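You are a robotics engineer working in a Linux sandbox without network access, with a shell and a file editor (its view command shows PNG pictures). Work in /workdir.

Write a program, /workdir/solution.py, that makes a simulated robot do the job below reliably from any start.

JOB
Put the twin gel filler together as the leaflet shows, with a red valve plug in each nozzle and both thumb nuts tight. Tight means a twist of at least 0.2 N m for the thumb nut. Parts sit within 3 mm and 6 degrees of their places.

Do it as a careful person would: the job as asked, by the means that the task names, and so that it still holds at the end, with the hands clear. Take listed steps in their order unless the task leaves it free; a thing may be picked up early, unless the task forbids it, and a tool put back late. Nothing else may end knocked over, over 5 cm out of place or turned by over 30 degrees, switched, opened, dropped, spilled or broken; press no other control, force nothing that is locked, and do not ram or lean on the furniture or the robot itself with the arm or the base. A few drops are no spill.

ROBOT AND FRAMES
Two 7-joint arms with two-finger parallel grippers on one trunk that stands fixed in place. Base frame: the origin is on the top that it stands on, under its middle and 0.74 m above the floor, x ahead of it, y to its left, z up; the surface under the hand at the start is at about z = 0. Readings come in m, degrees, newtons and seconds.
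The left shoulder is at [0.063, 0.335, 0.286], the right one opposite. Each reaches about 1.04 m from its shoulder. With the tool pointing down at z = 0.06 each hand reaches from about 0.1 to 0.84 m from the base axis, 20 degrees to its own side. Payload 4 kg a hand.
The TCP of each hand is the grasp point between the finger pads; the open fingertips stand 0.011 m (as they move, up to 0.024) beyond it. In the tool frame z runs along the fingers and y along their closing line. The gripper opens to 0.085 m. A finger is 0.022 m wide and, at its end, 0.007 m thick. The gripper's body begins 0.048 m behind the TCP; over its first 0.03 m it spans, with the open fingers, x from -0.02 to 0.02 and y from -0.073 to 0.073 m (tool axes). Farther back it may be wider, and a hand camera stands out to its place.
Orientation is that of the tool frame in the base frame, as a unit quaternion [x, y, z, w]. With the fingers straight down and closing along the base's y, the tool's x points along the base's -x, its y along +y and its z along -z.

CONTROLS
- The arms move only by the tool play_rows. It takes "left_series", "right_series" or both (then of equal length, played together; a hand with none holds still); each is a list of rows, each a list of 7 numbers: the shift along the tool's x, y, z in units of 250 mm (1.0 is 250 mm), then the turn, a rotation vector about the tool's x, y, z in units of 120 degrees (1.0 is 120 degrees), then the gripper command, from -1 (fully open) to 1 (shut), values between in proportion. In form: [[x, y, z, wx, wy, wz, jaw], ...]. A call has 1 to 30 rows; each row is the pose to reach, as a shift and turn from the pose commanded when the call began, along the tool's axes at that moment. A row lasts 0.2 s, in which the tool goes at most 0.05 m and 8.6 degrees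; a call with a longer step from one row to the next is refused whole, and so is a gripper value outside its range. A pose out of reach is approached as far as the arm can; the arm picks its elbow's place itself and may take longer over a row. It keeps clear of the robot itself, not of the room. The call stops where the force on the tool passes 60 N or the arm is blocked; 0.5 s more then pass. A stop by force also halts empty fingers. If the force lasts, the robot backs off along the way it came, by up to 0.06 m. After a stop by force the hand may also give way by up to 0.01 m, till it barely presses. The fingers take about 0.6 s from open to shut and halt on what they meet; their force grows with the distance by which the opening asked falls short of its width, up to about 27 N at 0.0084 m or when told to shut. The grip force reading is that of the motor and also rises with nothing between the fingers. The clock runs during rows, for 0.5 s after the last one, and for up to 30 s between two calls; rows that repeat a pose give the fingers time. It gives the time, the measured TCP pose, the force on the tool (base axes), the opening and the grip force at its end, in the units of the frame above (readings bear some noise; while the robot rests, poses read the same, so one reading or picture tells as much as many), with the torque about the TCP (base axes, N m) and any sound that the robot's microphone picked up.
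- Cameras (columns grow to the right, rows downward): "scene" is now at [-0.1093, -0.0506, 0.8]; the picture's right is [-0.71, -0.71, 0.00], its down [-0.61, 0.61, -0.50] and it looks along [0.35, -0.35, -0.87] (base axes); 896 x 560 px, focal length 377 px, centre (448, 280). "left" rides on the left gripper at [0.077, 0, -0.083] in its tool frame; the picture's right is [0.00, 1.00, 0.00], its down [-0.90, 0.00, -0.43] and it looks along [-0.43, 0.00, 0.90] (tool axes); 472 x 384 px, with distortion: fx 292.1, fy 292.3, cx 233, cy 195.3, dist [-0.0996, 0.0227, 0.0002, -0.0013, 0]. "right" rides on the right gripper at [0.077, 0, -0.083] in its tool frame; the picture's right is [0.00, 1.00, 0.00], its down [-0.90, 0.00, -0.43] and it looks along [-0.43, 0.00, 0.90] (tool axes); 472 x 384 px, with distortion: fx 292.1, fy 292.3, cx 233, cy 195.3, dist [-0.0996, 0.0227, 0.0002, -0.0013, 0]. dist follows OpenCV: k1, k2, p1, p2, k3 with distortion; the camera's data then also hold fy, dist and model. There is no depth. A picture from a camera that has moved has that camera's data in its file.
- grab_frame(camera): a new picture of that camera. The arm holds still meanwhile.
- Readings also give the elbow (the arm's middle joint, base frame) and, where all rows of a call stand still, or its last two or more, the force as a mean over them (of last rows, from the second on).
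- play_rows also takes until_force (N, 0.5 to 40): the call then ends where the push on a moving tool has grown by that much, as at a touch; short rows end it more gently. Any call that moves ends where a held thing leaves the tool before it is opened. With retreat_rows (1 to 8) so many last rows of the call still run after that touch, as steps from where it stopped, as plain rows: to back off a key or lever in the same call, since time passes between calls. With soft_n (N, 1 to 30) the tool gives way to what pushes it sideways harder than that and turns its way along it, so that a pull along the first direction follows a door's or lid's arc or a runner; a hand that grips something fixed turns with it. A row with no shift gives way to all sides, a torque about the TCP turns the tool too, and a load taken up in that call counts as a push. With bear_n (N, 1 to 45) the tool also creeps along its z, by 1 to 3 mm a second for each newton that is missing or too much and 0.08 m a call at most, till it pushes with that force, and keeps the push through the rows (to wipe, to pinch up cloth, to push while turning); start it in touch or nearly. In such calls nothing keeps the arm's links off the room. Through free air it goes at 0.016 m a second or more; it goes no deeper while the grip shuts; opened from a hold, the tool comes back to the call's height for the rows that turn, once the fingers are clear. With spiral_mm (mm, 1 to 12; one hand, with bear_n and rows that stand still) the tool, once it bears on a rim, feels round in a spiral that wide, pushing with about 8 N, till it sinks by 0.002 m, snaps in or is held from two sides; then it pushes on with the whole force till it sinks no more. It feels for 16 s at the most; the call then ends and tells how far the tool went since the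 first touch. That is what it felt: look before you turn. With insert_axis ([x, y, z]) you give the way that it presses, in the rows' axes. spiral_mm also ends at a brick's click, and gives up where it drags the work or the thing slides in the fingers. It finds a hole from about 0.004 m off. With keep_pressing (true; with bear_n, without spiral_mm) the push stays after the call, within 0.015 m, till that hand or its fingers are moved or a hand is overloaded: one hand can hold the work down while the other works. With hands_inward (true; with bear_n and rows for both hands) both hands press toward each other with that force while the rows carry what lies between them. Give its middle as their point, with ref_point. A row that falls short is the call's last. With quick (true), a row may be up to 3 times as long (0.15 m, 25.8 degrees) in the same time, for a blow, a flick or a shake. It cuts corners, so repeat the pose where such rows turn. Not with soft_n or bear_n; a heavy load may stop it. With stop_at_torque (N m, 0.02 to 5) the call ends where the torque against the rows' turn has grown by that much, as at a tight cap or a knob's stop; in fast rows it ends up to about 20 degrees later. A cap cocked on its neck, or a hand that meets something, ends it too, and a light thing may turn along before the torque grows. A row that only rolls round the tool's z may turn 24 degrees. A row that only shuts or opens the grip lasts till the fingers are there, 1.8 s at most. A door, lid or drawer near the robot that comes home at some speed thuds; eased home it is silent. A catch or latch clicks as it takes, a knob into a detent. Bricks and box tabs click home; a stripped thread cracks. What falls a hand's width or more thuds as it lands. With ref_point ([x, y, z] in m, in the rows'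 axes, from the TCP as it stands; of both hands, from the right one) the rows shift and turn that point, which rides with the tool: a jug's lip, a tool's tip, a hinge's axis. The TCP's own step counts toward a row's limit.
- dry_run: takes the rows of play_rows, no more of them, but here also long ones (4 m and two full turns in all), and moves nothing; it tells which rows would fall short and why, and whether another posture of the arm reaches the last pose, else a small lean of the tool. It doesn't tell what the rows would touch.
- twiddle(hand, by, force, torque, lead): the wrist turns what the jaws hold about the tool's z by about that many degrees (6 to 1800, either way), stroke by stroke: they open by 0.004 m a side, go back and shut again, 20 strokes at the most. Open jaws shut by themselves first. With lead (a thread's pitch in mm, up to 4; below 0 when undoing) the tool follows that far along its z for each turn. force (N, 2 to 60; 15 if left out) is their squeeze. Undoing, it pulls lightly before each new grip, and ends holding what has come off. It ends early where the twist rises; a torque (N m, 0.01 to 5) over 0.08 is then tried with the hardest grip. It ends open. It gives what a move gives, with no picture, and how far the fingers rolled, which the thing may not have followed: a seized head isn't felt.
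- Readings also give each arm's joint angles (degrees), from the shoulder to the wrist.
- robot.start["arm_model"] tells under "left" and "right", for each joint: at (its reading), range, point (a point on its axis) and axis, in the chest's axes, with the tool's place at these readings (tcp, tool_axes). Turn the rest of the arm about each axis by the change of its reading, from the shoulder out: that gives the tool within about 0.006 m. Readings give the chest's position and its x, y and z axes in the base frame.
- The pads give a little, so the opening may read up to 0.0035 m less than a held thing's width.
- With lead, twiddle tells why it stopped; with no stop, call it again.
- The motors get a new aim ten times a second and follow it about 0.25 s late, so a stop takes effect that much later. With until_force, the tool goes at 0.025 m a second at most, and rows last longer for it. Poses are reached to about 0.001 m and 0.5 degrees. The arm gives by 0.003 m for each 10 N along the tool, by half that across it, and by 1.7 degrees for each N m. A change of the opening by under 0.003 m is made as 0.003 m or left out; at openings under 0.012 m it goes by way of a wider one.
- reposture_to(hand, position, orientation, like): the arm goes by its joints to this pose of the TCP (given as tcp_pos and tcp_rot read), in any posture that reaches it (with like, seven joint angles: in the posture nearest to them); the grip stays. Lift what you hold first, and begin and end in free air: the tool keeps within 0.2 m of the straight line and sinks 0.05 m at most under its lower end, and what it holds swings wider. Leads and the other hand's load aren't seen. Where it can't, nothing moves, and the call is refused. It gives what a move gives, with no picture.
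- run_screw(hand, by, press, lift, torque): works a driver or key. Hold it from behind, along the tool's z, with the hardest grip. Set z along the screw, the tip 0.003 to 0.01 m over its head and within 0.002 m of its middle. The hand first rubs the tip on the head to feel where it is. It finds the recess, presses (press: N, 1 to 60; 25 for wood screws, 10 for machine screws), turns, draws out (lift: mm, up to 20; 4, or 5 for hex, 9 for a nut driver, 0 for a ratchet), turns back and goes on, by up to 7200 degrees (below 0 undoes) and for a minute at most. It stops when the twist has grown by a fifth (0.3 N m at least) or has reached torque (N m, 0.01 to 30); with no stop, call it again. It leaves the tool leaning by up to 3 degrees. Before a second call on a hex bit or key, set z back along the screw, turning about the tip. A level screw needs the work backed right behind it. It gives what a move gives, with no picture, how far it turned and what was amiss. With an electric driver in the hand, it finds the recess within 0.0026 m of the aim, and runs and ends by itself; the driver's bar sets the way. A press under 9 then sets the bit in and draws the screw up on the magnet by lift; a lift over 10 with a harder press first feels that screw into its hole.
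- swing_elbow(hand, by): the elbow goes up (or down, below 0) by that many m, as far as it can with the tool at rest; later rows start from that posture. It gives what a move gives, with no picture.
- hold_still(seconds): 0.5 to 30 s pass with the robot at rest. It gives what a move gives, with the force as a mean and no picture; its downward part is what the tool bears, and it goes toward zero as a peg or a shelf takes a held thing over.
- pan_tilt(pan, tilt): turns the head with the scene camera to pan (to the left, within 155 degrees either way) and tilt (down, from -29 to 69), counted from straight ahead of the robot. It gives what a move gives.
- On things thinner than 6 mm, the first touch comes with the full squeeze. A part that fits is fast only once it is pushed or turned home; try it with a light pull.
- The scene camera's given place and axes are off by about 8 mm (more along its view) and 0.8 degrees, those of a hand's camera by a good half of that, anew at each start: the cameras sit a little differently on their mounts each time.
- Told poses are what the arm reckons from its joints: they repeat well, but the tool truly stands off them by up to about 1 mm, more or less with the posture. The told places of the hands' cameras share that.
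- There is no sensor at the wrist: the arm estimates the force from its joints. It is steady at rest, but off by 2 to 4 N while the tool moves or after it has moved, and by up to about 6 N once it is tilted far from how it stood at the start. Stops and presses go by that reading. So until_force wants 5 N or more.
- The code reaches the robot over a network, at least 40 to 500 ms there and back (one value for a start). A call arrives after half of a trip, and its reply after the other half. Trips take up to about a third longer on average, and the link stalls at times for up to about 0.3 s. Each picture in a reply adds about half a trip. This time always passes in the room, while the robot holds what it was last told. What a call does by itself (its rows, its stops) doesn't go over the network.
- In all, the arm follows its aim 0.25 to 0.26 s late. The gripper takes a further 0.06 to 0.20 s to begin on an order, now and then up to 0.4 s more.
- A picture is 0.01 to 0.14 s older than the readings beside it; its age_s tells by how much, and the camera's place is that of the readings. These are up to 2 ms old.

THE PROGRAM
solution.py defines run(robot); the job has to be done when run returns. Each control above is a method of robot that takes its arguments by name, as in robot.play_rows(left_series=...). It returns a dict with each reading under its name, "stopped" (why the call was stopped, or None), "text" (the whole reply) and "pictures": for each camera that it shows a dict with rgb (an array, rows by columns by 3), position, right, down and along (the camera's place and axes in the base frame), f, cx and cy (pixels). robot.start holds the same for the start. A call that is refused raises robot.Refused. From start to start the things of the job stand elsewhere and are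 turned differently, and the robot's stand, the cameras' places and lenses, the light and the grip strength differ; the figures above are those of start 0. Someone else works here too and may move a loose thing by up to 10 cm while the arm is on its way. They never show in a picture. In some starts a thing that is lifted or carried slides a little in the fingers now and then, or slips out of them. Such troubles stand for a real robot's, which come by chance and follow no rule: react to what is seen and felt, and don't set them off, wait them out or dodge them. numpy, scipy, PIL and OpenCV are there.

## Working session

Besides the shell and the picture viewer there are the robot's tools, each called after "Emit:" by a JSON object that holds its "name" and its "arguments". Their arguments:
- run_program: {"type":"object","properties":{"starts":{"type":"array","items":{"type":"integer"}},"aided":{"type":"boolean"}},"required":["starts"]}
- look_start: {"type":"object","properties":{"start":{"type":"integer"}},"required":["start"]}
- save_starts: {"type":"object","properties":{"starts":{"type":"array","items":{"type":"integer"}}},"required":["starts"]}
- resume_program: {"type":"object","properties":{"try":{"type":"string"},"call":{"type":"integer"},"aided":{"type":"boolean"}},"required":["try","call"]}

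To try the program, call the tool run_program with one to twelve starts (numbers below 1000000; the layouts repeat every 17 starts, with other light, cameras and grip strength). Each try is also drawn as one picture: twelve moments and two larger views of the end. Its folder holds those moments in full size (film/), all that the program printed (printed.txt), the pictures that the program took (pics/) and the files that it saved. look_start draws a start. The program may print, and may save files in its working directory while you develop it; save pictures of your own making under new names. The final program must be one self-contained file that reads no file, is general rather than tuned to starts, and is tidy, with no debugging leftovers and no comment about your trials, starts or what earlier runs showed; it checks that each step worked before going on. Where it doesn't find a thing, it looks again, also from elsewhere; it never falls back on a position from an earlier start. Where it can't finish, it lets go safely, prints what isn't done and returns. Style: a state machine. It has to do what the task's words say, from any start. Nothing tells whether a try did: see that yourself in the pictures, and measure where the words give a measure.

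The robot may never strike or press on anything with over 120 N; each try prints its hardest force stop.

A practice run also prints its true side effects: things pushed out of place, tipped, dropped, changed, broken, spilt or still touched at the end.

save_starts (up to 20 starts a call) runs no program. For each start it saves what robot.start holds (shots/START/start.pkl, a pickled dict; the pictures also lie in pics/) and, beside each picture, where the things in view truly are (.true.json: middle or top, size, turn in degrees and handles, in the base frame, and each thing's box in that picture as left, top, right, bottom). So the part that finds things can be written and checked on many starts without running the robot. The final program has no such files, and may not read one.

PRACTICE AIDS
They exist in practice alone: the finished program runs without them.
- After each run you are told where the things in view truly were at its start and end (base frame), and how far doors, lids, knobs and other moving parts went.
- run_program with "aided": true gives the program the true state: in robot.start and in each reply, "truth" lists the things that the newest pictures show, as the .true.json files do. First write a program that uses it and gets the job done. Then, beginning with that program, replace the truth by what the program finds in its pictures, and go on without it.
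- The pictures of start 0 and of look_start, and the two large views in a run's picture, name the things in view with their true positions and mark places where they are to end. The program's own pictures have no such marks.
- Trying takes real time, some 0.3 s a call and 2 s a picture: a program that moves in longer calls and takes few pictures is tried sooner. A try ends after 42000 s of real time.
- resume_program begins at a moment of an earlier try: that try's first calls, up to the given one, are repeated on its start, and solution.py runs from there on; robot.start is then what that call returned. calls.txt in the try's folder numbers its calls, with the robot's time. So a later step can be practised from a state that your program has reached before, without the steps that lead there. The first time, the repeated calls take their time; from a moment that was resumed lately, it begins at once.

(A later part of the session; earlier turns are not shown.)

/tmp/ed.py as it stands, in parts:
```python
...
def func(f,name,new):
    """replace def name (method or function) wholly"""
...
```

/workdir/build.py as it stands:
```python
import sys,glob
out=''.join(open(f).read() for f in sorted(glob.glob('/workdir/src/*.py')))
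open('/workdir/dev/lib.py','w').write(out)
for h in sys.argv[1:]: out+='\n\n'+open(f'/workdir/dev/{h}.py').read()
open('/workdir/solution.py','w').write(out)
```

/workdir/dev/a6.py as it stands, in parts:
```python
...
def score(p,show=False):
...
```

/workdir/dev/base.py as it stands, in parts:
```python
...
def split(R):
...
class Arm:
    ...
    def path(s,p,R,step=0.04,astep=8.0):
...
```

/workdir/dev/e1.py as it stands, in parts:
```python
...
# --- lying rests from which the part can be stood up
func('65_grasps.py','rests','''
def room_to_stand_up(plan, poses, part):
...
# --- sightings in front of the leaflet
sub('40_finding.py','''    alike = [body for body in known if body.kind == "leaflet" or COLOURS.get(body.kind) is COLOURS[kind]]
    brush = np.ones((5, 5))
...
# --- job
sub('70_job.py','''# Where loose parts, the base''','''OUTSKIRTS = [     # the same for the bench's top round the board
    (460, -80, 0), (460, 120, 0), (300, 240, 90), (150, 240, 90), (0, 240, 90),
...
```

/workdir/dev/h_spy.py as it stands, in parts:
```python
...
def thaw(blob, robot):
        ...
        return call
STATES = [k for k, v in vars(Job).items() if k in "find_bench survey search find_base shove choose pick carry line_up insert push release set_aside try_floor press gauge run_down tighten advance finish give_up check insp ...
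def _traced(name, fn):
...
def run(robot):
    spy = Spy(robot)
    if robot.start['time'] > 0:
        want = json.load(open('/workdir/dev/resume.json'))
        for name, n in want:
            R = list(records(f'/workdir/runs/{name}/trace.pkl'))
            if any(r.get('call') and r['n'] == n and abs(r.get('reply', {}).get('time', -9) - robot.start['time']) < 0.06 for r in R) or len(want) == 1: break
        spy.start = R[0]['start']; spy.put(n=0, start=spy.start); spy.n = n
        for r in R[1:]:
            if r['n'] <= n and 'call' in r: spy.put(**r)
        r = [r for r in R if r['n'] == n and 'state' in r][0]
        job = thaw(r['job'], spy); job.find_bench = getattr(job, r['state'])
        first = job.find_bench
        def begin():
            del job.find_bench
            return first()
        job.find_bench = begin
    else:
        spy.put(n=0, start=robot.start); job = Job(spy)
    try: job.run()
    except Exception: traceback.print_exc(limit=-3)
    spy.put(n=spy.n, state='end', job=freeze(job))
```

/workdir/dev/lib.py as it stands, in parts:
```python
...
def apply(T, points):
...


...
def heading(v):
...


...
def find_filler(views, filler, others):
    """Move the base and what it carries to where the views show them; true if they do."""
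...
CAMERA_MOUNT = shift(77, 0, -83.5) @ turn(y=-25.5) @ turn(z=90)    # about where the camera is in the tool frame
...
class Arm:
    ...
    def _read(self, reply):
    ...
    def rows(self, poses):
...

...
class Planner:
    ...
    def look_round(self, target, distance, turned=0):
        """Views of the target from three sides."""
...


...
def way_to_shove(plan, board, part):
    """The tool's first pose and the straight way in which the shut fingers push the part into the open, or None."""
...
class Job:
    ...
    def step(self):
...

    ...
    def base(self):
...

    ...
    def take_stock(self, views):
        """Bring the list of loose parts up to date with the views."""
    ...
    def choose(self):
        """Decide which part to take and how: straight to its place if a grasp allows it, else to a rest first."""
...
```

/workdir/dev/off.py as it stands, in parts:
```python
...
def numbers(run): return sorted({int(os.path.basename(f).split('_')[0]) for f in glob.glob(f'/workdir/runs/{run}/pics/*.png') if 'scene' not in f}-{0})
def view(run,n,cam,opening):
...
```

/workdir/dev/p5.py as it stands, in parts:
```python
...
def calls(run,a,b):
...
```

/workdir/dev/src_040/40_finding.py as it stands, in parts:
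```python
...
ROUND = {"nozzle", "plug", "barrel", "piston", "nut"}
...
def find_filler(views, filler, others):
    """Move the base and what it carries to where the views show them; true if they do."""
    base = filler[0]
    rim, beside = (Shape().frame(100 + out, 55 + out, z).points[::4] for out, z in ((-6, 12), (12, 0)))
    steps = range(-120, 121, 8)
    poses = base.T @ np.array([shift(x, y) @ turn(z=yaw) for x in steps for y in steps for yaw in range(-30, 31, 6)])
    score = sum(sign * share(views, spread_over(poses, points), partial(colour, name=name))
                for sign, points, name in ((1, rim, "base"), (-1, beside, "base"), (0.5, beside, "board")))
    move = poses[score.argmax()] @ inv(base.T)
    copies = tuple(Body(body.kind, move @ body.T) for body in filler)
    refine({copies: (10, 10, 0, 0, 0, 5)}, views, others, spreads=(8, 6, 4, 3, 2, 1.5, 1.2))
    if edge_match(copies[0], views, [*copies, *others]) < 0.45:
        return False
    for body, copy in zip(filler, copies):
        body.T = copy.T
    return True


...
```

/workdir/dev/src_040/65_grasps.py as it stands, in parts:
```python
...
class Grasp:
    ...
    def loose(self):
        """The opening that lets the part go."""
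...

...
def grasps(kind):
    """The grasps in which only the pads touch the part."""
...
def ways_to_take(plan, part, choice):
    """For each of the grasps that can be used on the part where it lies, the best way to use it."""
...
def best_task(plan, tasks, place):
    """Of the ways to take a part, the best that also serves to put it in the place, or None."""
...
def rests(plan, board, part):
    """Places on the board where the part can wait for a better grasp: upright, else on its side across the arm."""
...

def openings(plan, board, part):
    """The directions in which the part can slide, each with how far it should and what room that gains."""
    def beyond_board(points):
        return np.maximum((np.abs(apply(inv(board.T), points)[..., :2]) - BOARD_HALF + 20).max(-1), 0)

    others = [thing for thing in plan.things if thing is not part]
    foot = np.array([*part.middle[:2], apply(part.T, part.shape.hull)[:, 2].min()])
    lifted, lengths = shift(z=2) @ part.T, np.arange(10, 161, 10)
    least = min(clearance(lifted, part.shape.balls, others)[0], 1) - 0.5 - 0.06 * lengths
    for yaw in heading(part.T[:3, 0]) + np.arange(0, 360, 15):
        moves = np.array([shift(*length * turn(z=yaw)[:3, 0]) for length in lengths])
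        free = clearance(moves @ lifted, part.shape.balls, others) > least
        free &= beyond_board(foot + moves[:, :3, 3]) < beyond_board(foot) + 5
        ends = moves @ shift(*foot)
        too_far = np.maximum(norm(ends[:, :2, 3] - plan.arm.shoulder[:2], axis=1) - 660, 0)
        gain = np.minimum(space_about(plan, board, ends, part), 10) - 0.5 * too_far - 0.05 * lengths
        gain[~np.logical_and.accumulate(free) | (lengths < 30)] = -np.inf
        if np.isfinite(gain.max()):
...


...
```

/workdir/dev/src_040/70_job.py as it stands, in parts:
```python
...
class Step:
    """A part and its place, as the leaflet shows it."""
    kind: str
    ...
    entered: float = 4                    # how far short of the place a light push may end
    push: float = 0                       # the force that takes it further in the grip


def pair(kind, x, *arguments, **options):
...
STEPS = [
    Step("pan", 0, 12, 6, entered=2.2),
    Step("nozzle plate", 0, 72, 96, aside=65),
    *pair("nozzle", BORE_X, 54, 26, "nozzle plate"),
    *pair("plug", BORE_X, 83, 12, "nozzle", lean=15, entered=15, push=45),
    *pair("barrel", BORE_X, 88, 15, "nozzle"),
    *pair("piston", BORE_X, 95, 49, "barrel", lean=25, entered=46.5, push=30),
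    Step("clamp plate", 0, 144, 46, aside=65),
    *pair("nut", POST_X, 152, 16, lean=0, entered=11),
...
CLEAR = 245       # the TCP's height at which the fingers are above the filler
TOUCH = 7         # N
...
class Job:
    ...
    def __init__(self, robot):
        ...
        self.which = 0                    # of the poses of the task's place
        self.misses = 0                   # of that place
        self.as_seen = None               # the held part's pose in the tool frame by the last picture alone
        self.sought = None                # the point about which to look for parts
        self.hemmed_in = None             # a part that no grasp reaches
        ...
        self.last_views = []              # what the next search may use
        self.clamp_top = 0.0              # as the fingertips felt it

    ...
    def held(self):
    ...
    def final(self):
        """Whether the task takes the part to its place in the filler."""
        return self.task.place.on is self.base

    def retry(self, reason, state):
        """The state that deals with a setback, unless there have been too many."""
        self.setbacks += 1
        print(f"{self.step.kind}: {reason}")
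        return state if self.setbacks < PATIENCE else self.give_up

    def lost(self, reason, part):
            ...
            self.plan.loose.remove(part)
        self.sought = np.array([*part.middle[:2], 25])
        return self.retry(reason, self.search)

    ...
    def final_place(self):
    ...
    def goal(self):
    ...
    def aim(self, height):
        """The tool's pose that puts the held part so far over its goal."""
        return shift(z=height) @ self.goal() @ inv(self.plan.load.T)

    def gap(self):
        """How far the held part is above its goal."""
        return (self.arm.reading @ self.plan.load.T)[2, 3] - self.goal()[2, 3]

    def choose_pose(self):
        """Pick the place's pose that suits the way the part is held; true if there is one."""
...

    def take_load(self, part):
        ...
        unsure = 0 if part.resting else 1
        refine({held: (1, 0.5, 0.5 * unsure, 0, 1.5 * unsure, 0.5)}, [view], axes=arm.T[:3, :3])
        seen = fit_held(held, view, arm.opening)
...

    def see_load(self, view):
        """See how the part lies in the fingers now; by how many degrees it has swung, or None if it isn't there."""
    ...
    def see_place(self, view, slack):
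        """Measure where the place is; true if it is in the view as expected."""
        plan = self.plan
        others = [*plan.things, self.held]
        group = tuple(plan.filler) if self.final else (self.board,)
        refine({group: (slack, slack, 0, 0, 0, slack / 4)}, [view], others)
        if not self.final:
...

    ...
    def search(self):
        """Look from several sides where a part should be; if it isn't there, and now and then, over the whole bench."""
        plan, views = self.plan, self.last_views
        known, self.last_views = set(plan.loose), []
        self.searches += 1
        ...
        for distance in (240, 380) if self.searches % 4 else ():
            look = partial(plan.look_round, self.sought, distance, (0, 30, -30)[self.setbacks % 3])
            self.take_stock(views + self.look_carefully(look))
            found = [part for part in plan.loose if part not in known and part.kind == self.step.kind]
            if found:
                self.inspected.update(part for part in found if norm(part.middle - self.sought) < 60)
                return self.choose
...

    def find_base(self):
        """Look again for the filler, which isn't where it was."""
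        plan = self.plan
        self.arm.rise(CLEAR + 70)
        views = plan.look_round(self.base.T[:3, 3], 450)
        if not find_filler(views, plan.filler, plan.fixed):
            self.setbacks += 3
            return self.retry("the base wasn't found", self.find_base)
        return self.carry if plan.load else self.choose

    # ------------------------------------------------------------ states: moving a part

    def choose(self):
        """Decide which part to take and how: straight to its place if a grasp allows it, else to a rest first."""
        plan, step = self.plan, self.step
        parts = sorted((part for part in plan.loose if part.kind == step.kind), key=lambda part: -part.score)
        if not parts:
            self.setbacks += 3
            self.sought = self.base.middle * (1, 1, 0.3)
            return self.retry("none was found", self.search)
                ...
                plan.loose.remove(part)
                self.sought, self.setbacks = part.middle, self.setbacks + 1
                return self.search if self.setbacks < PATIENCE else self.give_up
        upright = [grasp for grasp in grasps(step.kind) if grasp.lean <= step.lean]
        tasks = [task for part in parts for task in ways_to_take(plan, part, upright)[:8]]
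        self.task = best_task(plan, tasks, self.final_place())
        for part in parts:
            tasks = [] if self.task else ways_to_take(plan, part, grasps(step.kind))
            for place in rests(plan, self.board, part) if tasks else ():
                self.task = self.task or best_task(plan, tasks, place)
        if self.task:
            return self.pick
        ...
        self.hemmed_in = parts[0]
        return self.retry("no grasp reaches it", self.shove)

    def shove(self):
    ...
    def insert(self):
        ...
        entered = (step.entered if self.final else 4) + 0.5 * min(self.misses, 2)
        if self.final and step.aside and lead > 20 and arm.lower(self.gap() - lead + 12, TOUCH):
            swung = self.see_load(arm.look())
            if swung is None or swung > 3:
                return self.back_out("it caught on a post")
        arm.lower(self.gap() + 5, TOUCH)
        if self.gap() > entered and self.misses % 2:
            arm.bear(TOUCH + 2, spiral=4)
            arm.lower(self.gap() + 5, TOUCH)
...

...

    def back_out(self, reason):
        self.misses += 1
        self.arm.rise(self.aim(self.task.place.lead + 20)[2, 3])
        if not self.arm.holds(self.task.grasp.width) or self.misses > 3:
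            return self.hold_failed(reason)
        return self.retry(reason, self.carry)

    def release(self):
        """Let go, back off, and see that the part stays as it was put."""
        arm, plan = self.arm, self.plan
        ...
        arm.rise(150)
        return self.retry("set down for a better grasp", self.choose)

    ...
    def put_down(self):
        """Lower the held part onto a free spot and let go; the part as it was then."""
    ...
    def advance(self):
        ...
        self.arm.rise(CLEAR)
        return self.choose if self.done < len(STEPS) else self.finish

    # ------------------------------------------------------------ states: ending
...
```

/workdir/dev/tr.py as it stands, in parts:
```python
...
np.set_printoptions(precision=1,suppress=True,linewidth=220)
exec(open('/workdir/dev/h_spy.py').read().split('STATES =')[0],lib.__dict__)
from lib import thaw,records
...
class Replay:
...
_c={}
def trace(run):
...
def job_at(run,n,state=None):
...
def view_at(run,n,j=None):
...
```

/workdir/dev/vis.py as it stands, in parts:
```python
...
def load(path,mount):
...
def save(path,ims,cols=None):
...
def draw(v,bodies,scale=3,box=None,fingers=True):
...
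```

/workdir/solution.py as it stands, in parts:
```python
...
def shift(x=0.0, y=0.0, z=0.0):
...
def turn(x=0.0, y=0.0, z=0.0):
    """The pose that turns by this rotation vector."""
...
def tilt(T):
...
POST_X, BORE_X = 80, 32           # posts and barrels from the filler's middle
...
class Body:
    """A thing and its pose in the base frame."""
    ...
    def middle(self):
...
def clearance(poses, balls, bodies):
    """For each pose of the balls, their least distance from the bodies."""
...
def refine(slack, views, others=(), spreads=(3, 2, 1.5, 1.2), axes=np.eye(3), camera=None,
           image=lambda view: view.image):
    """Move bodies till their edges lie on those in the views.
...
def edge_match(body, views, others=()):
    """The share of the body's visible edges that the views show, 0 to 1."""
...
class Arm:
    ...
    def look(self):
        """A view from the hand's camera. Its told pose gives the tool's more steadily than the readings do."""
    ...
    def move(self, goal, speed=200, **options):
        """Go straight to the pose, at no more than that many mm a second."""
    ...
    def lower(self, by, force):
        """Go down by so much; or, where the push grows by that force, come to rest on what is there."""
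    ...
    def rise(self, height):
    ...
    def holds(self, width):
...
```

View /workdir/dev/s1.png

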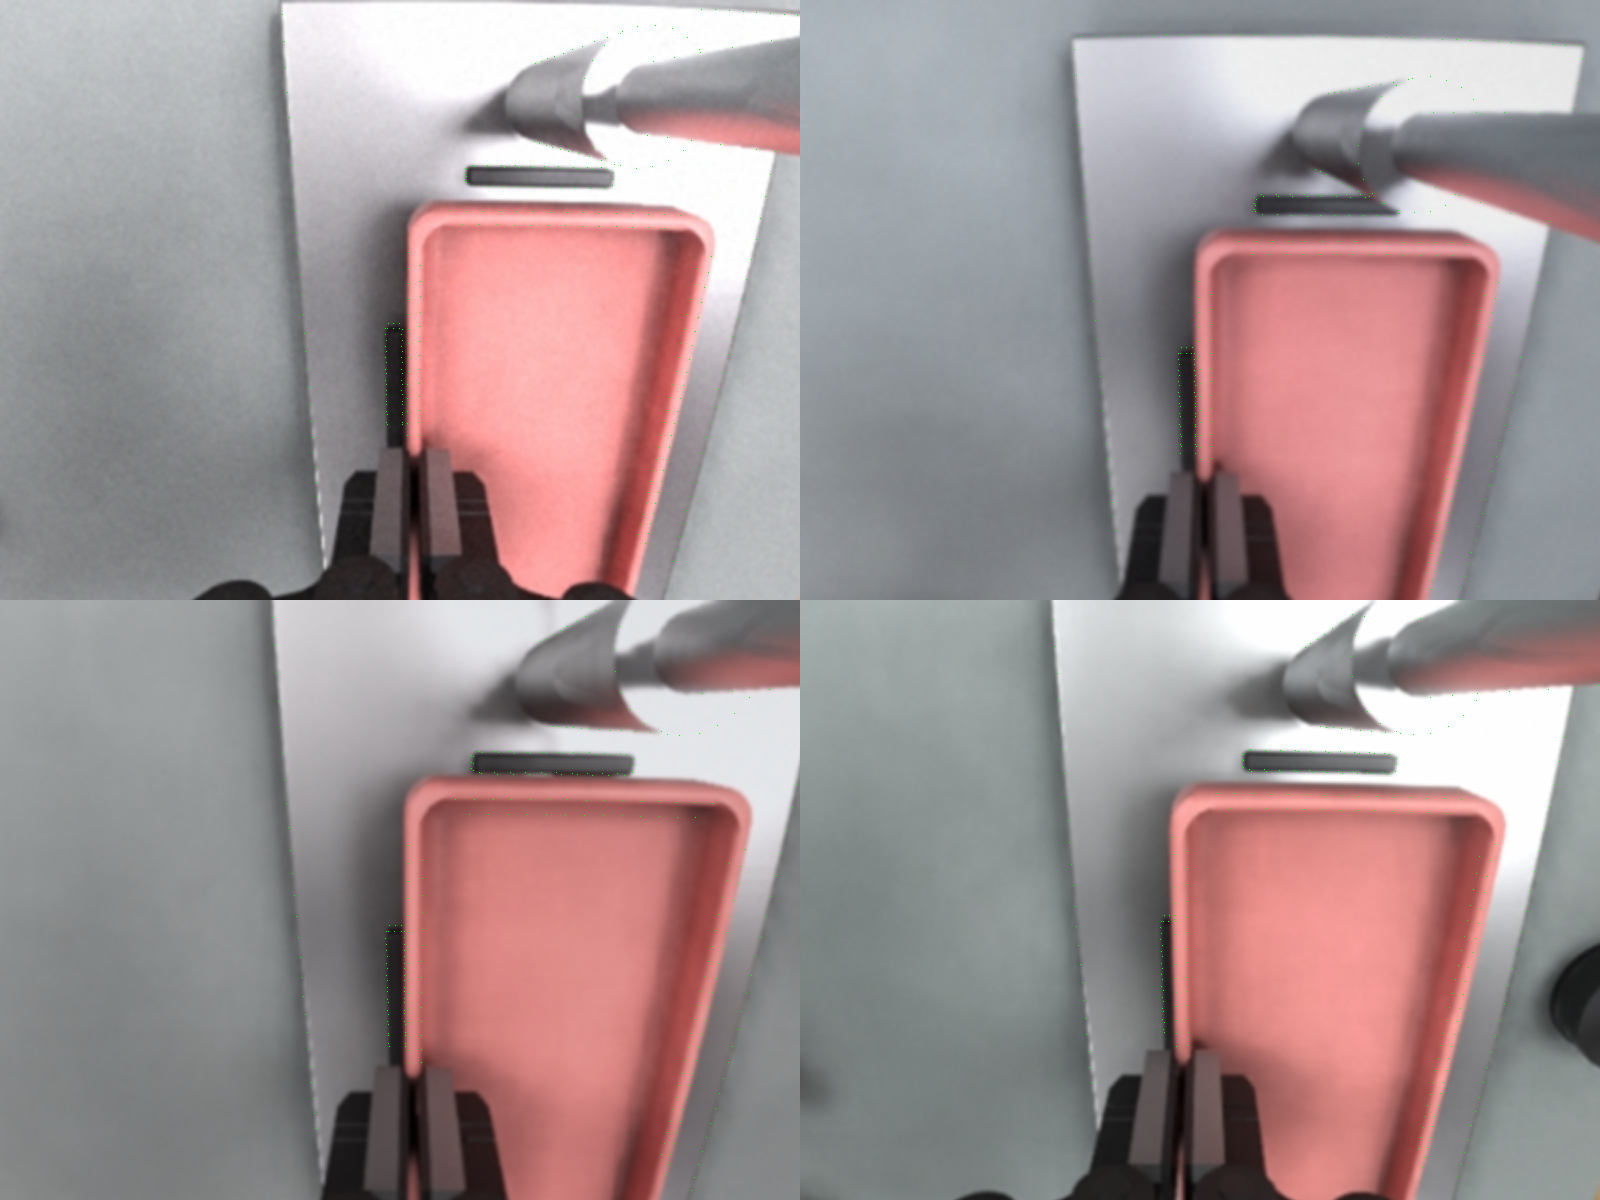

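```bash
cd /workdir/dev && cat > r6.py <<'E'
from tr import *
import os, tr
np.set_printoptions(precision=1,suppress=True,linewidth=220)
runs=sorted(os.path.basename(os.path.dirname(p)) for p in glob.glob('/workdir/runs/04*/trace.pkl'))
def tru(q,name): 
    T=[t for t in q['reply'].get('truth') or [] if t['name']==name]; return T[0] if T else None
A=[]
for run in runs:
    R=trace(run); C={q['n']:q for q in R if 'call' in q}; S=[r for r in R if 'state' in r]; rows={'pan':[],'nozzle plate':[]}; bs=[]
    tb=[t for t in R[0]['start']['truth'] if t['name']=='filler base'][0]
    for k,r in enumerate(S):
        if r['state'] in('insert','line_up'):
            j=thaw(r['job'],Replay(R,0))
            if j.done>1: break
            if not j.final: continue
            n=r['n']-(r['state']=='insert')
            if C[n]['call']!='grab_frame': continue
            t=tru(C[n],'drip pan' if not j.done else 'nozzle plate'); v=view_at(run,n,j); tool=j.arm.T if r['state']=='line_up' else v.told@inv(CAMERA_MOUNT)
            if not j.done: side=np.sign(j.plan.load.T[1,3]); size=t['size']; bs.append((j.base.middle*(1,1,0)-1000*np.array(tb['centre'])*(1,1,0))@tool[:3,:3]*(1,side,1))
            rows[j.step.kind].append((apply(j.plan.load.T,(0,0,8 if not j.done else 4))-apply(inv(tool),1000*np.array(t['centre'])))*(1,side,1))
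    a=[np.mean(x,0) for x in (rows['pan'],rows['nozzle plate'],bs)]; A.append(a)
    print(run[-3:],side,size,'est-true pan',a[0],'plate',a[1],'base',a[2])
    tr._c.clear()
np.set_printoptions(precision=2); A=np.array(A); print(A.mean(0)); print('pan-base',(A[:,0]-A[:,2]).mean(0),(A[:,0]-A[:,2]).std(0),'plate-base',(A[:,1]-A[:,2]).mean(0),(A[:,1]-A[:,2]).std(0))
E
python3 r6.py
```

```text
121 1.0 [0.124, 0.058, 0.016] est-true pan [ 0.7  1.  -0.7] plate [ 0.5  1.2 -0.4] base [ 0.4  0.4 -0. ]
122 1.0 [0.124, 0.058, 0.016] est-true pan [-1.5  0.5  0.6] plate [-0.8  0.  -0. ] base [-0.3  0.1 -0. ]
123 1.0 [0.124, 0.058, 0.016] est-true pan [-0.2  1.1 -0.1] plate [-0.4  0.9 -0.1] base [-0.8  0.7 -0. ]
124 1.0 [0.124, 0.058, 0.016] est-true pan [-0.1  1.7 -0. ] plate [-0.7  1.2 -0.2] base [-0.9  0.9  0. ]
125 1.0 [0.124, 0.058, 0.016] est-true pan [ 0.7  1.1 -0.7] plate [ 0.8  1.  -0.8] base [ 0.3  1.2 -0. ]
126 1.0 [0.124, 0.058, 0.016] est-true pan [-0.3  1.1 -1.5] plate [-1.   0.7 -0.1] base [-1.1  0.5  0. ]
127 1.0 [0.124, 0.058, 0.016] est-true pan [-1.2 -0.1  0. ] plate [-1.4  0.3  0.1] base [-1.7  0.5  0. ]
128 1.0 [0.124, 0.058, 0.016] est-true pan [-0.1  0.6 -0.3] plate [ 0.3  0.1 -0.1] base [-0.5  0.2 -0. ]
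129 1.0 [0.124, 0.058, 0.016] est-true pan [-0.9  0.3 -1.1] plate [-1.3  0.   0.1] base [-1.1 -0.7  0. ]
130 -1.0 [0.124, 0.058, 0.016] est-true pan [0.9 0.2 0.2] plate [ 1.  -0.6  0.2] base [ 0.4 -0.3  0. ]Traceback (most recent call last):
  File "/workdir/dev/r6.py", line 10, in <module>
    tb=[t for t in R[0]['start']['truth'] if t['name']=='filler base'][0]
       ~~~~~~~~~~~~~~~~~~~~~~~~~~~~~~~~~~~~~~~~~~~~~~~~~~~~~~~~~~~~~~~^^^
IndexError: list index out of range
```

```bash
cd /workdir/dev && cat ed.py && cat > e2.py <<'E'
import re
def sub(f,a,b):
    p=f'/workdir/src/{f}'; s=open(p).read(); assert s.count(a)==1,(f,a,s.count(a)); open(p,'w').write(s.replace(a,b))

sub('40_finding.py','''    move = poses[score.argmax()] @ inv(base.T)
    copies = tuple(Body(body.kind, move @ body.T) for body in filler)
    refine({copies: (10, 10, 0, 0, 0, 5)}, views, others, spreads=(8, 6, 4, 3, 2, 1.5, 1.2))
    if edge_match(copies[0], views, [*copies, *others]) < 0.45:
        return False
''','''
    def fitted(T, spreads):
        copies = tuple(Body(body.kind, T @ inv(base.T) @ body.T) for body in filler)
        refine({copies: (10, 10, 0, 0, 0, 5)}, views, others, spreads)
        return edge_match(copies[0], views, [*copies, *others]), copies

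    match, copies = max(fitted(base.T, (2, 1.5, 1.2, 1.2)), fitted(poses[score.argmax()], (8, 6, 4, 3, 2, 1.5, 1.2)),
                        key=lambda fit: fit[0])
    if match < 0.45:
        return False
''')

sub('65_grasps.py','''def openings(plan, board, part):''','''def task_to_rest(plan, board, parts):
    """The way to take the first of the parts that can be brought to a rest, or None."""
    for part in parts:
        tasks = ways_to_take(plan, part, grasps(part.kind))
        for place in rests(plan, board, part) if tasks else ():
            task = best_task(plan, tasks, place)
            if task:
                return task
    return None


def neighbours(plan, part):
    """The loose parts that lie near enough to hinder a hand at this one, the nearest first."""
    gaps = {other: clearance(part.T, part.shape.balls, [other])[0] for other in plan.loose if other is not part}
    return [other for other in sorted(gaps, key=gaps.get) if gaps[other] < min(15 + other.shape.height / 2, 40)]


def openings(plan, board, part):''')

J='70_job.py'
sub(J,'''    push: float = 0                       # the force that takes it further in the grip
''','''    push: float = 0                       # the force that takes it further in the grip
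    on_posts: bool = False                # whether it goes over both posts
''')
sub(J,'Step("nozzle plate", 0, 72, 96, aside=65)','Step("nozzle plate", 0, 72, 96, aside=65, on_posts=True)')
sub(J,'Step("clamp plate", 0, 144, 46, aside=65)','Step("clamp plate", 0, 144, 46, aside=65, on_posts=True)')
sub(J,'''        self.sought = None                # the point about which to look for parts''','''        self.sought = None                # the kind of part to look for, and the point about which''')
sub(J,'''        return self.task.place.on is self.base

''','''        return self.task.place.on is self.base

    @property
    def on_posts(self):
        return self.final and self.step.on_posts

''')
sub(J,'self.sought = np.array([*part.middle[:2], 25])','self.sought = part.kind, np.array([*part.middle[:2], 25])')
sub(J,'''        """The tool's pose that puts the held part so far over its goal."""
        return shift(z=height) @ self.goal() @ inv(self.plan.load.T)
''','''        """The tool's pose that puts the held part so far over its goal.

        A plate hides one post from the camera; after a miss it is turned a little about the other.
        """
        skew = turn(z=(0, 0.4, -0.4)[self.misses % 3] * self.on_posts)
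        return shift(z=height) @ self.goal() @ shift(-POST_X) @ skew @ shift(POST_X) @ inv(self.plan.load.T)
''')
sub(J,'''        """Measure where the place is; true if it is in the view as expected."""
''','''        """Measure where the place is; true if it is in the view as expected.

        Past a plate, too little of the filler shows to tell how it is turned.
        """
''')
sub(J,'refine({group: (slack, slack, 0, 0, 0, slack / 4)}, [view], others)','refine({group: (slack, slack, 0, 0, 0, 0 if self.on_posts else slack / 4)}, [view], others)')
sub(J,'refine({held: (1, 0.5, 0.5 * unsure, 0, 1.5 * unsure, 0.5)}','refine({held: (1, 0.5, 0.5 * unsure, 0, 1.5 * unsure, 0.5 * (part.kind in ROUND))}')
sub(J,'''        plan, views = self.plan, self.last_views
''','''        plan, views, (kind, point) = self.plan, self.last_views, self.sought
''')
sub(J,'partial(plan.look_round, self.sought, distance,','partial(plan.look_round, point, distance,')
sub(J,'if part not in known and part.kind == self.step.kind]','if part not in known and part.kind == kind]')
sub(J,'norm(part.middle - self.sought) < 60','norm(part.middle - point) < 60')
sub(J,'''        """Look again for the filler, which isn't where it was."""
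        plan = self.plan
''','''        """Measure from several sides where the filler stands and how it is turned."""
        plan = self.plan
        if plan.load and self.on_posts:   # a plate would hide it
            plan.loose.append(self.put_down())
''')
sub(J,'self.sought = self.base.middle * (1, 1, 0.3)','self.sought = step.kind, self.base.middle * (1, 1, 0.3)')
sub(J,'self.sought, self.setbacks = part.middle, self.setbacks + 1','self.sought, self.setbacks = (part.kind, part.middle), self.setbacks + 1')
sub(J,'''        self.task = best_task(plan, tasks, self.final_place())
        for part in parts:
            tasks = [] if self.task else ways_to_take(plan, part, grasps(step.kind))
            for place in rests(plan, self.board, part) if tasks else ():
                self.task = self.task or best_task(plan, tasks, place)
''','''        self.task = best_task(plan, tasks, self.final_place()) or task_to_rest(plan, self.board, parts)
''')
sub(J,'''        return self.retry("no grasp reaches it", self.shove)
''','''        return self.retry("no grasp reaches it", self.make_room)

    def make_room(self):
        """Move a loose part that hems the wanted one in, if there is one."""
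        self.task = task_to_rest(self.plan, self.board, neighbours(self.plan, self.hemmed_in))
        return self.pick if self.task else self.shove
''')
sub(J,'''        if self.final and step.aside and lead > 20 and arm.lower(self.gap() - lead + 12, TOUCH):
            swung = self.see_load(arm.look())
            if swung is None or swung > 3:
                return self.back_out("it caught on a post")
        arm.lower(self.gap() + 5, TOUCH)
        if self.gap() > entered and self.misses % 2:
''','''        if self.on_posts:                 # if one end catches, the plate swings in the fingers before a push is felt
            swung = self.see_load(arm.look()) if arm.lower(self.gap() - lead + 8, TOUCH) else None
            if swung is None or swung > 2.5:
                return self.back_out("it caught on a post")
        arm.lower(self.gap() + 5, TOUCH)
        if self.gap() > entered and self.misses % 2 and not self.on_posts:
''')
sub(J,'''    def back_out(self, reason):
        self.misses += 1
        self.arm.rise(self.aim(self.task.place.lead + 20)[2, 3])
        if not self.arm.holds(self.task.grasp.width) or self.misses > 3:
''','''    def back_out(self, reason):
        """Lift the part out of its place. A plate is levelled first: askew, it would bind and lift the base."""
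        arm = self.arm
        if self.on_posts and self.see_load(arm.look()):
            arm.move(self.aim(self.gap() + POST_X * np.radians(tilt(self.held.T))), until_force=2 * TOUCH)
        self.misses += 1
        arm.rise(self.aim(self.task.place.lead + 20)[2, 3])
        if not arm.holds(self.task.grasp.width) or self.misses > 3:
''')
sub(J,'''        return self.retry("set down for a better grasp", self.choose)''','''        return self.retry(f"a {part.kind} was set down for a better grasp", self.choose)''')
sub(J,'''        return self.choose if self.done < len(STEPS) else self.finish
''','''        if self.done == len(STEPS):
            return self.finish
        return self.find_base if self.step.on_posts else self.choose
''')
E
python3 e2.py && cd .. && python3 build.py && awk 'length>120 {print FNR": "$0}' solution.py
```

```text
import re
def sub(f,a,b,cnt=1):
    p='/workdir/src/'+f; s=open(p).read(); assert s.count(a)>=1,(f,a[:60]); assert cnt!=1 or s.count(a)==1,('many',a[:60]); open(p,'w').write(s.replace(a,b))
def func(f,name,new):
    """replace def name (method or function) wholly"""
    p='/workdir/src/'+f; L=open(p).read().split('\n'); i=[k for k,l in enumerate(L) if re.match(r'\s*def '+name+r'\(',l)]; assert len(i)==1,(name,i); i=i[0]
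    ind=len(L[i])-len(L[i].lstrip()); k=i+1
    while k<len(L) and (not L[k].strip() or len(L[k])-len(L[k].lstrip())>ind): k+=1
    while not L[k-1].strip(): k-=1
    if not new:
        while k<len(L) and not L[k].strip() and not L[i-1].strip() and i>0: i-=1
    L[i:k]=new.strip('\n').split('\n') if new else []; open(p,'w').write('\n'.join(L))
```

```bash
cd /workdir/dev && cat > e3.py <<'E'
from ed import *
J='70_job.py'
sub(J,'''        if self.done == len(STEPS):
            return self.finish
        return self.find_base if self.step.on_posts else self.choose
''','''        return self.choose if self.done < len(STEPS) else self.finish
''')
sub(J,'''        self.clamp_top = 0.0 ''','''        self.measured = False             # whether the filler was measured since a part was last taken
        self.clamp_top = 0.0 ''')
sub(J,'''        plan, step = self.plan, self.step
        parts = sorted(''','''        plan, step = self.plan, self.step
        if step.on_posts and not self.measured:
            return self.find_base
        parts = sorted(''')
sub(J,'''        self.misses = 0
        return self.carry''','''        self.misses, self.measured = 0, False
        return self.carry''')
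func(J,'find_base','''
    def find_base(self):
        """Measure from several sides where the filler stands and how it is turned."""
        plan = self.plan
        if plan.load and self.on_posts:   # a plate would hide it
            plan.loose.append(self.put_down())
        self.arm.rise(CLEAR + 70)
        views = plan.look_round(self.base.T[:3, 3], 450, self.variation)
        self.measured = find_filler(views, plan.filler, plan.fixed)
        if not self.measured:
            self.setbacks += 3
            return self.retry("the base wasn't found", self.find_base)
        return self.carry if plan.load else self.choose
''')
sub(J,'(0, 30, -30)[self.setbacks % 3])\n','self.variation)\n')
sub(J,'''    def retry(self, reason, state):''','''    @property
    def variation(self):
        """By how much to turn a round of views, so that a second round shows something new."""
        return (0, 30, -30)[self.setbacks % 3]

    def retry(self, reason, state):''')
s=open('h_spy.py').read()
s=s.replace("search find_base shove","search find_base make_room shove")
s=s.replace('''        want = json.load(open('/workdir/dev/resume.json'))
''','''        want = json.load(open('/workdir/dev/resume.json')); patch = want[0][2] if len(want[0]) > 2 else ''; want = [w[:2] for w in want]
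''')
s=s.replace('''        first = job.find_bench
''','''        exec(patch, globals(), dict(job=job, robot=robot))
        first = job.find_bench
''')
open('h_spy.py','w').write(s)
E
python3 e3.py && cd .. && python3 build.py h_spy && sed -n 150,200p runs/041_start144/calls.txt | tr '\n' ';'; cd dev; python3 tr.py 042_start144 | head -7; cat ../runs/041_start144/pics/228_right.json | head -c 600; cat plantest.py | head -60
```

```text
150 246.6 s play_rows;151 246.7 s grab_frame;152 248.2 s play_rows;153 251.7 s play_rows;154 251.7 s grab_frame;155 253.6 s play_rows;156 253.7 s grab_frame;157 255.0 s play_rows;158 256.2 s play_rows;159 256.3 s grab_frame;160 261.2 s play_rows;161 262.0 s play_rows;162 263.4 s play_rows;163 264.4 s play_rows;164 264.5 s grab_frame;165 265.7 s play_rows;166 270.6 s play_rows;167 273.5 s play_rows;168 273.6 s grab_frame;169 274.6 s play_rows;170 275.9 s play_rows;171 277.6 s play_rows;172 277.7 s grab_frame;173 279.1 s play_rows;174 284.7 s play_rows;175 284.8 s grab_frame;176 286.4 s play_rows;177 286.5 s grab_frame;178 287.9 s play_rows;179 290.1 s play_rows;180 290.9 s play_rows;181 292.3 s play_rows;182 294.0 s play_rows;183 294.1 s grab_frame;184 295.4 s play_rows;185 298.6 s play_rows;186 302.1 s play_rows;187 302.2 s grab_frame;188 304.0 s play_rows;189 305.4 s play_rows;190 307.1 s play_rows;191 307.2 s grab_frame;192 309.3 s play_rows;193 312.7 s play_rows;194 313.5 s play_rows;195 314.7 s play_rows;196 316.1 s play_rows;197 316.2 s grab_frame;198 321.8 s play_rows;199 321.9 s grab_frame;200 324.7 s play_rows;
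 pan: 0 find_bench, 3 survey, 23 choose, 23 search, 30 choose, 30 pick, 38 carry, 39 search, 47 choose, 47 pick, 55 carry, 57 line_up, 60 insert, 62 release, 65 try_floor, 79 advance, 
 nozzle plate: 80 choose, 80 pick, 88 carry, 90 line_up, 93 insert, 97 release, 100 advance, 
 nozzle: 101 choose, 101 pick, 109 carry, 111 line_up, 114 insert, 116 release, 119 advance, 
 nozzle: 120 choose, 120 pick, 128 carry, 130 line_up, 133 insert, 135 release, 138 advance, 
 plug: 139 choose, 139 search, 149 choose, 149 pick, 157 carry, 159 line_up, 162 insert, 164 push, 167 release, 170 press, 185 advance, 
 plug: 186 choose, 186 pick, 194 carry, 197 line_up, 200 insert, 202 release, 205 search, 213 choose, 213 pick, 221 carry, 223 line_up, 226 insert, 228 release, 232 choose, 232 pick, 240 carry, 242 line_up, 245 insert, 247 push, 250 release, 253 press, 260 advance, 
{"position": [0.4649, -0.2879, 0.2613], "right": [-0.8413, -0.5406, -0.0036], "down": [-0.5323, 0.8272, 0.1802], "along": [-0.0945, 0.1535, -0.9836], "f": 292.1, "cx": 233.0, "cy": 195.3, "fy": 292.3, "dist": [-0.0996, 0.0227, 0.0002, -0.0013, 0], "model": "radial", "age_s": 0.031}from stock import *
def go(j,T,tag):
    t0=time.time(); r=j.plan.route(T,22) or j.plan.route(T,8)
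    j.arm.T=T
    return '' if r and time.time()-t0<2 else f' [{tag} {"NO ROUTE" if not r else ""} {time.time()-t0:.0f}s]'
for p in surveys()[int(sys.argv[1])::2]:
    j,V=cached(p); j.inspected=set(j.plan.loose); n=int(p[-13:-11]); out=[]; j.retry=lambda r,s:s
    while j.done<len(STEPS):
        t0=time.time(); j.task=None; s=j.choose(); t=j.task; dt=time.time()-t0
        if not t:
            part=[b for b in j.plan.loose if b.kind==j.step.kind][0]
            out.append(f'{j.step.kind}: NO TASK tilt {tilt(part.T):.0f}'); j.plan.loose.remove(part); j.plan.filler.append(Body(j.step.kind,j.base.T@j.seat())); j.done+=1; j.inspected=set(j.plan.loose); continue
        part=t.part; tl=tilt(part.T); part.T=t.T; j.arm.opening=t.opening; tool=part.T@t.grasp.T
        m=go(j,tool@shift(z=-HOVER),'hover'); j.arm.T=shift(z=40)@tool; j.arm.opening=t.grasp.width
        j.plan.loose.remove(part); j.plan.load=Body(part.kind,inv(t.grasp.T))
        if not j.choose_pose(): m+=' NO POSE'
        m+=go(j,shift(*-j.step.aside*j.final*j.base.T[:3,1])@j.aim(t.place.lead+25),'over')
        j.arm.T=j.aim(0)@shift(z=-45); b=Body(part.kind,j.goal()); j.plan.load=None; j.arm.opening=t.grasp.loose
        if m or not j.final or t.grasp.lean>0 or t.score<20 or dt>5: out.append(f'{part.kind}(tilt {tl:.0f}) lean {t.grasp.lean} w {t.grasp.width} sc {t.score:.0f} {"" if j.final else "RELAY tilt %.0f"%tilt(b.T)} {dt:.0f}s{m}')
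        if j.final:
            j.plan.filler.append(b)
            if b.kind=='pan':
                for sd in(-1,1):
                    if j.tool_over(shift(*apply(b.T,(30*sd,8*sd,2))),0,b) is None: out.append('pan NO FEEL')
            if j.step.push or b.kind in('nut','clamp plate'):
                if j.tool_over(shift(*apply(b.T,(0,0,b.shape.height))),0 if j.step.push else 14,b) is None: out.append(f'{b.kind} NO FEEL')
            j.done+=1; j.arm.T=shift(z=max(0,CLEAR-j.arm.T[2,3]))@j.arm.T
        else:
            b.resting,b.score,b.margin=True,1,1.5; j.plan.loose.append(b); j.inspected.add(b); j.arm.T=shift(z=max(0,150-j.arm.T[2,3]))@j.arm.T
            if len(out)>14: break
    print(n%17,' | '.join(out),flush=True)
```

```bash
cd /workdir/dev && cat > r7.py <<'E'
from tr import *
import off
run='041_start144'; N=off.numbers(run); G=[int(l.split()[0]) for l in open(f'/workdir/runs/{run}/calls.txt') if 'grab' in l]
print([(n,g) for n,g in zip(N,G) if 210<n<250])
for pics in ((228,230,233),(260,262,264)):
    j,_=job_at('042_start144',120,'choose')
    j.plan.loose=[b for b in j.plan.loose if b.kind!='nozzle']
    V=[off.view(run,n,j.arm.camera,40) for n in pics]; j.take_stock(V)
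    p=[b for b in j.plan.loose if b.kind=='nozzle'][0]; j.inspected.add(p); print(p.middle,tilt(p.T),p.score)
    t0=time.time(); s=j.choose(); print(s.__name__)
    if s.__name__=='make_room':
        print([(b.kind,b.middle) for b in neighbours(j.plan,p)]); s=s(); print(s.__name__,time.time()-t0); t=j.task; print(t.part.kind,t.grasp.lean,t.grasp.T[:3,3],t.score,np.unique((t.place.on.T@t.place.poses)[:,:3,3].round(),axis=0))
        j.plan.loose.remove(t.part); s=j.choose(); print(s.__name__, j.task and (j.task.grasp.lean,j.task.score,j.final), way_to_shove(j.plan,j.board,p))
E
python3 r7.py
```

```text
[(213, 183), (217, 187), (222, 191), (228, 197), (230, 199), (233, 201), (244, 211), (246, 213), (248, 215)]
[ 427.6 -238.9   22.4] 55.44727299502479 0.6974810192088815
nozzle: no grasp reaches it
make_room
[('barrel', array([ 389.1, -234.6,   36. ]))]
pick 15.020378828048706
barrel 0 [-0.   0.  56.2] 122.03066077715745 [[ 360.  -66.    8.]
 [ 558. -518.    8.]
 [ 601. -561.    8.]
 [ 643. -320.    8.]]
pick (60, np.float64(92.93287500004163), False) (array([[  -0.1,    1. ,    0.1,  463.8],
       [   0.8,    0.1,   -0.6, -219.7],
       [  -0.6,    0. ,   -0.8,   42.6],
       [   0. ,    0. ,    0. ,    1. ]]), array([-49.7,  -5.1,   0. ]))
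[ 425.1 -267.2   28.8] 89.99999999393194 0.32921161042081937
pick
```

```bash
cd /workdir/dev && cat > e4.py <<'E'
from ed import *
J='70_job.py'
func(J,'make_room','')
sub(J,'self.retry("no grasp reaches it", self.make_room)','self.retry("no grasp reaches it", self.pick if self.make_room(parts[0]) else self.shove)')
sub(J,'''        upright = [grasp for grasp in grasps(step.kind)''','''        if self.setbacks > 6 and self.make_room(parts[0]):
            return self.pick
        upright = [grasp for grasp in grasps(step.kind)''')
sub(J,'''    def choose_pose(self):''','''    def make_room(self, part):
        """Make it the task to move a loose part that hems this one in; true if there is such a task."""
        self.task = task_to_rest(self.plan, self.board, neighbours(self.plan, part))
        return bool(self.task)

    def choose_pose(self):''')
import json
json.dump([["042_start144",120,"job.arm._read(robot.start); job.arm.T = job.arm.reading; job.plan.loose = [b for b in job.plan.loose if b.kind != 'nozzle']; job.sought = ('nozzle', np.array([430., -240, 25])); job.setbacks = 1; job.find_bench = job.search"]],open('resume.json','w'))
E
python3 e4.py; sed -i 's/t0=time.time(); j.task=None; s=j.choose()/t0=time.time(); j.task=None; j.measured=True; s=j.choose()/' plantest.py; cd .. && python3 build.py h_spy && sed -n '/def choose(self)/,/def shove/p' src/70_job.py
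```

```text
    def choose(self):
        """Decide which part to take and how: straight to its place if a grasp allows it, else to a rest first."""
        plan, step = self.plan, self.step
        if step.on_posts and not self.measured:
            return self.find_base
        parts = sorted((part for part in plan.loose if part.kind == step.kind), key=lambda part: -part.score)
        if not parts:
            self.setbacks += 3
            self.sought = step.kind, self.base.middle * (1, 1, 0.3)
            return self.retry("none was found", self.search)
        seat = (self.base.T @ self.seat())[:3, 3]
        in_the_way = [part for part in parts if norm(part.middle - seat) < 70 and part.T[2, 3] > 15]
        parts = in_the_way or parts
        for part in parts:
            if part not in self.inspected and (part.score < 0.45 or tilt(part.T) > 30 or not part.resting):
                plan.loose.remove(part)
                self.sought, self.setbacks = (part.kind, part.middle), self.setbacks + 1
                return self.search if self.setbacks < PATIENCE else self.give_up
        if self.setbacks > 6 and self.make_room(parts[0]):
            return self.pick
        upright = [grasp for grasp in grasps(step.kind) if grasp.lean <= step.lean]
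        tasks = [task for part in parts for task in ways_to_take(plan, part, upright)[:8]]
        self.task = best_task(plan, tasks, self.final_place()) or task_to_rest(plan, self.board, parts)
        if self.task:
            return self.pick
        self.setbacks += 1
        if parts[0] not in self.inspected:
            return self.lost("no grasp reaches it as it was seen", parts[0])
        self.hemmed_in = parts[0]
        return self.retry("no grasp reaches it", self.pick if self.make_room(parts[0]) else self.shove)

    def shove(self):
```

Emit:
{"name": "resume_program", "arguments": {"try": "041_start144", "call": 194, "aided": true}}

```text
start 144: the program ran to its end; ended at 323 s after 7 calls; force stops 0; side effects: none; picture: runs/043_start144/film.png
truly, at the start (base frame, m): drip pan middle [0.562, -0.59, 0.014], turned -34.0 degrees; nozzle plate middle [0.679, -0.516, 0.022], turned 135.0 degrees; nozzle middle [0.219, -0.068, 0.021], turned -62.0 degrees; valve plug middle [0.599, -0.237, 0.018], turned -17.0 degrees; barrel middle [0.389, -0.233, 0.036], turned 135.0 degrees; piston middle [0.357, -0.417, 0.047], turned 44.0 degrees; nozzle middle [0.326, 0.018, 0.021], turned 85.0 degrees; valve plug middle [0.233, -0.29, 0.01], turned 171.0 degrees; barrel middle [0.166, -0.139, 0.028], turned 169.0 degrees; piston middle [0.231, 0.011, 0.011], turned -133.0 degrees; clamp plate middle [0.738, -0.457, 0.022], turned 135.0 degrees; push bar middle [0.52, -0.099, 0.015], turned 108.0 degrees; thumb nut middle [0.444, -0.046, 0.014], turned 9.0 degrees; thumb nut middle [0.354, -0.157, 0.014], turned 125.0 degrees; leaflet middle [0.307, -0.586, 0.133], turned 131.0 degrees; filler base middle [0.499, -0.35, 0.092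], turned 135.0 degrees
truly, at the end (base frame, m): drip pan middle [0.499, -0.349, 0.028], turned -45.0 degrees; nozzle plate middle [0.499, -0.35, 0.084], turned 135.0 degrees; nozzle middle [0.522, -0.373, 0.083], turned -114.0 degrees; valve plug middle [0.599, -0.237, 0.018], turned -17.0 degrees; barrel middle [0.389, -0.233, 0.036], turned 135.0 degrees; piston middle [0.357, -0.417, 0.047], turned 44.0 degrees; nozzle middle [0.428, -0.238, 0.022], turned 116.0 degrees; valve plug middle [0.233, -0.29, 0.01], turned 171.0 degrees; barrel middle [0.166, -0.139, 0.028], turned 169.0 degrees; piston middle [0.231, 0.011, 0.011], turned -133.0 degrees; clamp plate middle [0.738, -0.457, 0.022], turned 135.0 degrees; push bar middle [0.52, -0.099, 0.015], turned 108.0 degrees; thumb nut middle [0.444, -0.046, 0.014], turned 9.0 degrees; thumb nut middle [0.354, -0.157, 0.014], turned 125.0 degrees; filler base middle [0.499, -0.35, 0.092], turned 135.0 degrees; filler board middle [0.53, -0.318, 0.018], turned 135.0 degrees
Traceback (most recent call last):
  File "solution.py", line 1585, in run
    state = state()
  File "solution.py", line 2210, in state
    return fn(self)
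  File "solution.py", line 1885, in choose
    return self.retry("no grasp reaches it", self.pick if self.make_room(parts[0]) else self.shove)
                                                          ~~~~~~~~~~~~~~^^^^^^^^^^
TypeError: _traced.<locals>.state() takes 1 positional argument but 2 were given
```

```bash
cd /workdir && sed -i 's/find_base make_room shove/find_base shove/' dev/h_spy.py && python3 build.py h_spy
```

```text
(no output)
```

Emit:
{"name": "resume_program", "arguments": {"try": "041_start144", "call": 194, "aided": true}}

```text
start 144: the program ran to its end; ended at 1550 s after 778 calls; force stops 0; side effects: none; picture: runs/044_start144/film.png
truly, at the start (base frame, m): drip pan middle [0.562, -0.59, 0.014], turned -34.0 degrees; nozzle plate middle [0.679, -0.516, 0.022], turned 135.0 degrees; nozzle middle [0.219, -0.068, 0.021], turned -62.0 degrees; valve plug middle [0.599, -0.237, 0.018], turned -17.0 degrees; barrel middle [0.389, -0.233, 0.036], turned 135.0 degrees; piston middle [0.357, -0.417, 0.047], turned 44.0 degrees; nozzle middle [0.326, 0.018, 0.021], turned 85.0 degrees; valve plug middle [0.233, -0.29, 0.01], turned 171.0 degrees; barrel middle [0.166, -0.139, 0.028], turned 169.0 degrees; piston middle [0.231, 0.011, 0.011], turned -133.0 degrees; clamp plate middle [0.738, -0.457, 0.022], turned 135.0 degrees; push bar middle [0.52, -0.099, 0.015], turned 108.0 degrees; thumb nut middle [0.444, -0.046, 0.014], turned 9.0 degrees; thumb nut middle [0.354, -0.157, 0.014], turned 125.0 degrees; leaflet middle [0.307, -0.586, 0.133], turned 131.0 degrees; filler base middle [0.499, -0.35, 0.092], turned 135.0 degrees
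truly, at the end (base frame, m): drip pan middle [0.499, -0.349, 0.028], turned -46.0 degrees; nozzle plate middle [0.498, -0.35, 0.084], turned 135.0 degrees; piston middle [0.522, -0.373, 0.15], turned -173.0 degrees; nozzle middle [0.476, -0.328, 0.082], turned 96.0 degrees; piston middle [0.477, -0.328, 0.15], turned -174.0 degrees; clamp plate middle [0.499, -0.35, 0.156], turned 135.0 degrees; push bar middle [0.5, -0.351, 0.193], turned -44.0 degrees; thumb nut middle [0.555, -0.406, 0.166], turned 12.0 degrees; thumb nut middle [0.442, -0.293, 0.166], turned 87.0 degrees; filler base middle [0.499, -0.35, 0.092], turned 135.0 degrees; filler board middle [0.531, -0.318, 0.018], turned 135.0 degrees; leaflet middle [0.307, -0.586, 0.133], turned 131.0 degrees
nozzle: no grasp reaches it
nozzle: a barrel was set down for a better grasp
nozzle: it isn't where it was
nozzle: it slipped out of the fingers
nozzle: it isn't where it was
nozzle: a nozzle was set down for a better grasp
nozzle: in place
plug: in place
plug: laid on its side for a better grasp
plug: a plug was set down for a better grasp
plug: in place
barrel: in place
barrel: in place
piston: it slipped out of the fingers
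piston: laid on its side for a better grasp
piston: a piston was set down for a better grasp
piston: in place
piston: a piston was set down for a better grasp
piston: in place
clamp plate: in place
nut: in place
nut: in place
bar: in place
The filler is put together.
```

```bash
cd /workdir/dev && python3 tr.py 044_start144 | sed -n '5p;12p'; cat > r8.py <<'E'
from tr import *
import tr
for run in sys.argv[1:]:
    R=trace(run); S=[r for r in R if 'state' in r]
    for k,r in enumerate(S):
        if r['state']=='find_base':
            j0=thaw(r['job'],Replay(R,0)); j=thaw(S[k+1]['job'],Replay(R,0))
            V=[view_at(run,q['n'],j) for q in R if q.get('call')=='grab_frame' and r['n']<q['n']<=S[k+1]['n']]
            print(run,r['n'],j.step.kind,len(V),'yaw %.2f -> %.2f'%(heading(j0.base.T[:3,0]),heading(j.base.T[:3,0])),(j.base.T-j0.base.T)[:2,3],'match %.2f'%edge_match(j.base,V,[*j.plan.filler,*j.plan.fixed]))
    if len(sys.argv)==2: save('s1.png',[draw(v,j.plan.filler,1) for v in V])
    tr._c.clear()
E
python3 r8.py 044_start144
```

```text
 barrel: 400 choose, 400 pick, 408 carry, 410 line_up, 413 insert, 415 release, 418 advance, 
 bar: 871 choose, 871 pick, 880 carry, 882 line_up, 885 insert, 887 release, 890 press, 897 advance, 
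044_start144 637 clamp plate 3 yaw 134.65 -> 134.89 [-0.5 -0.7] match 0.73
```

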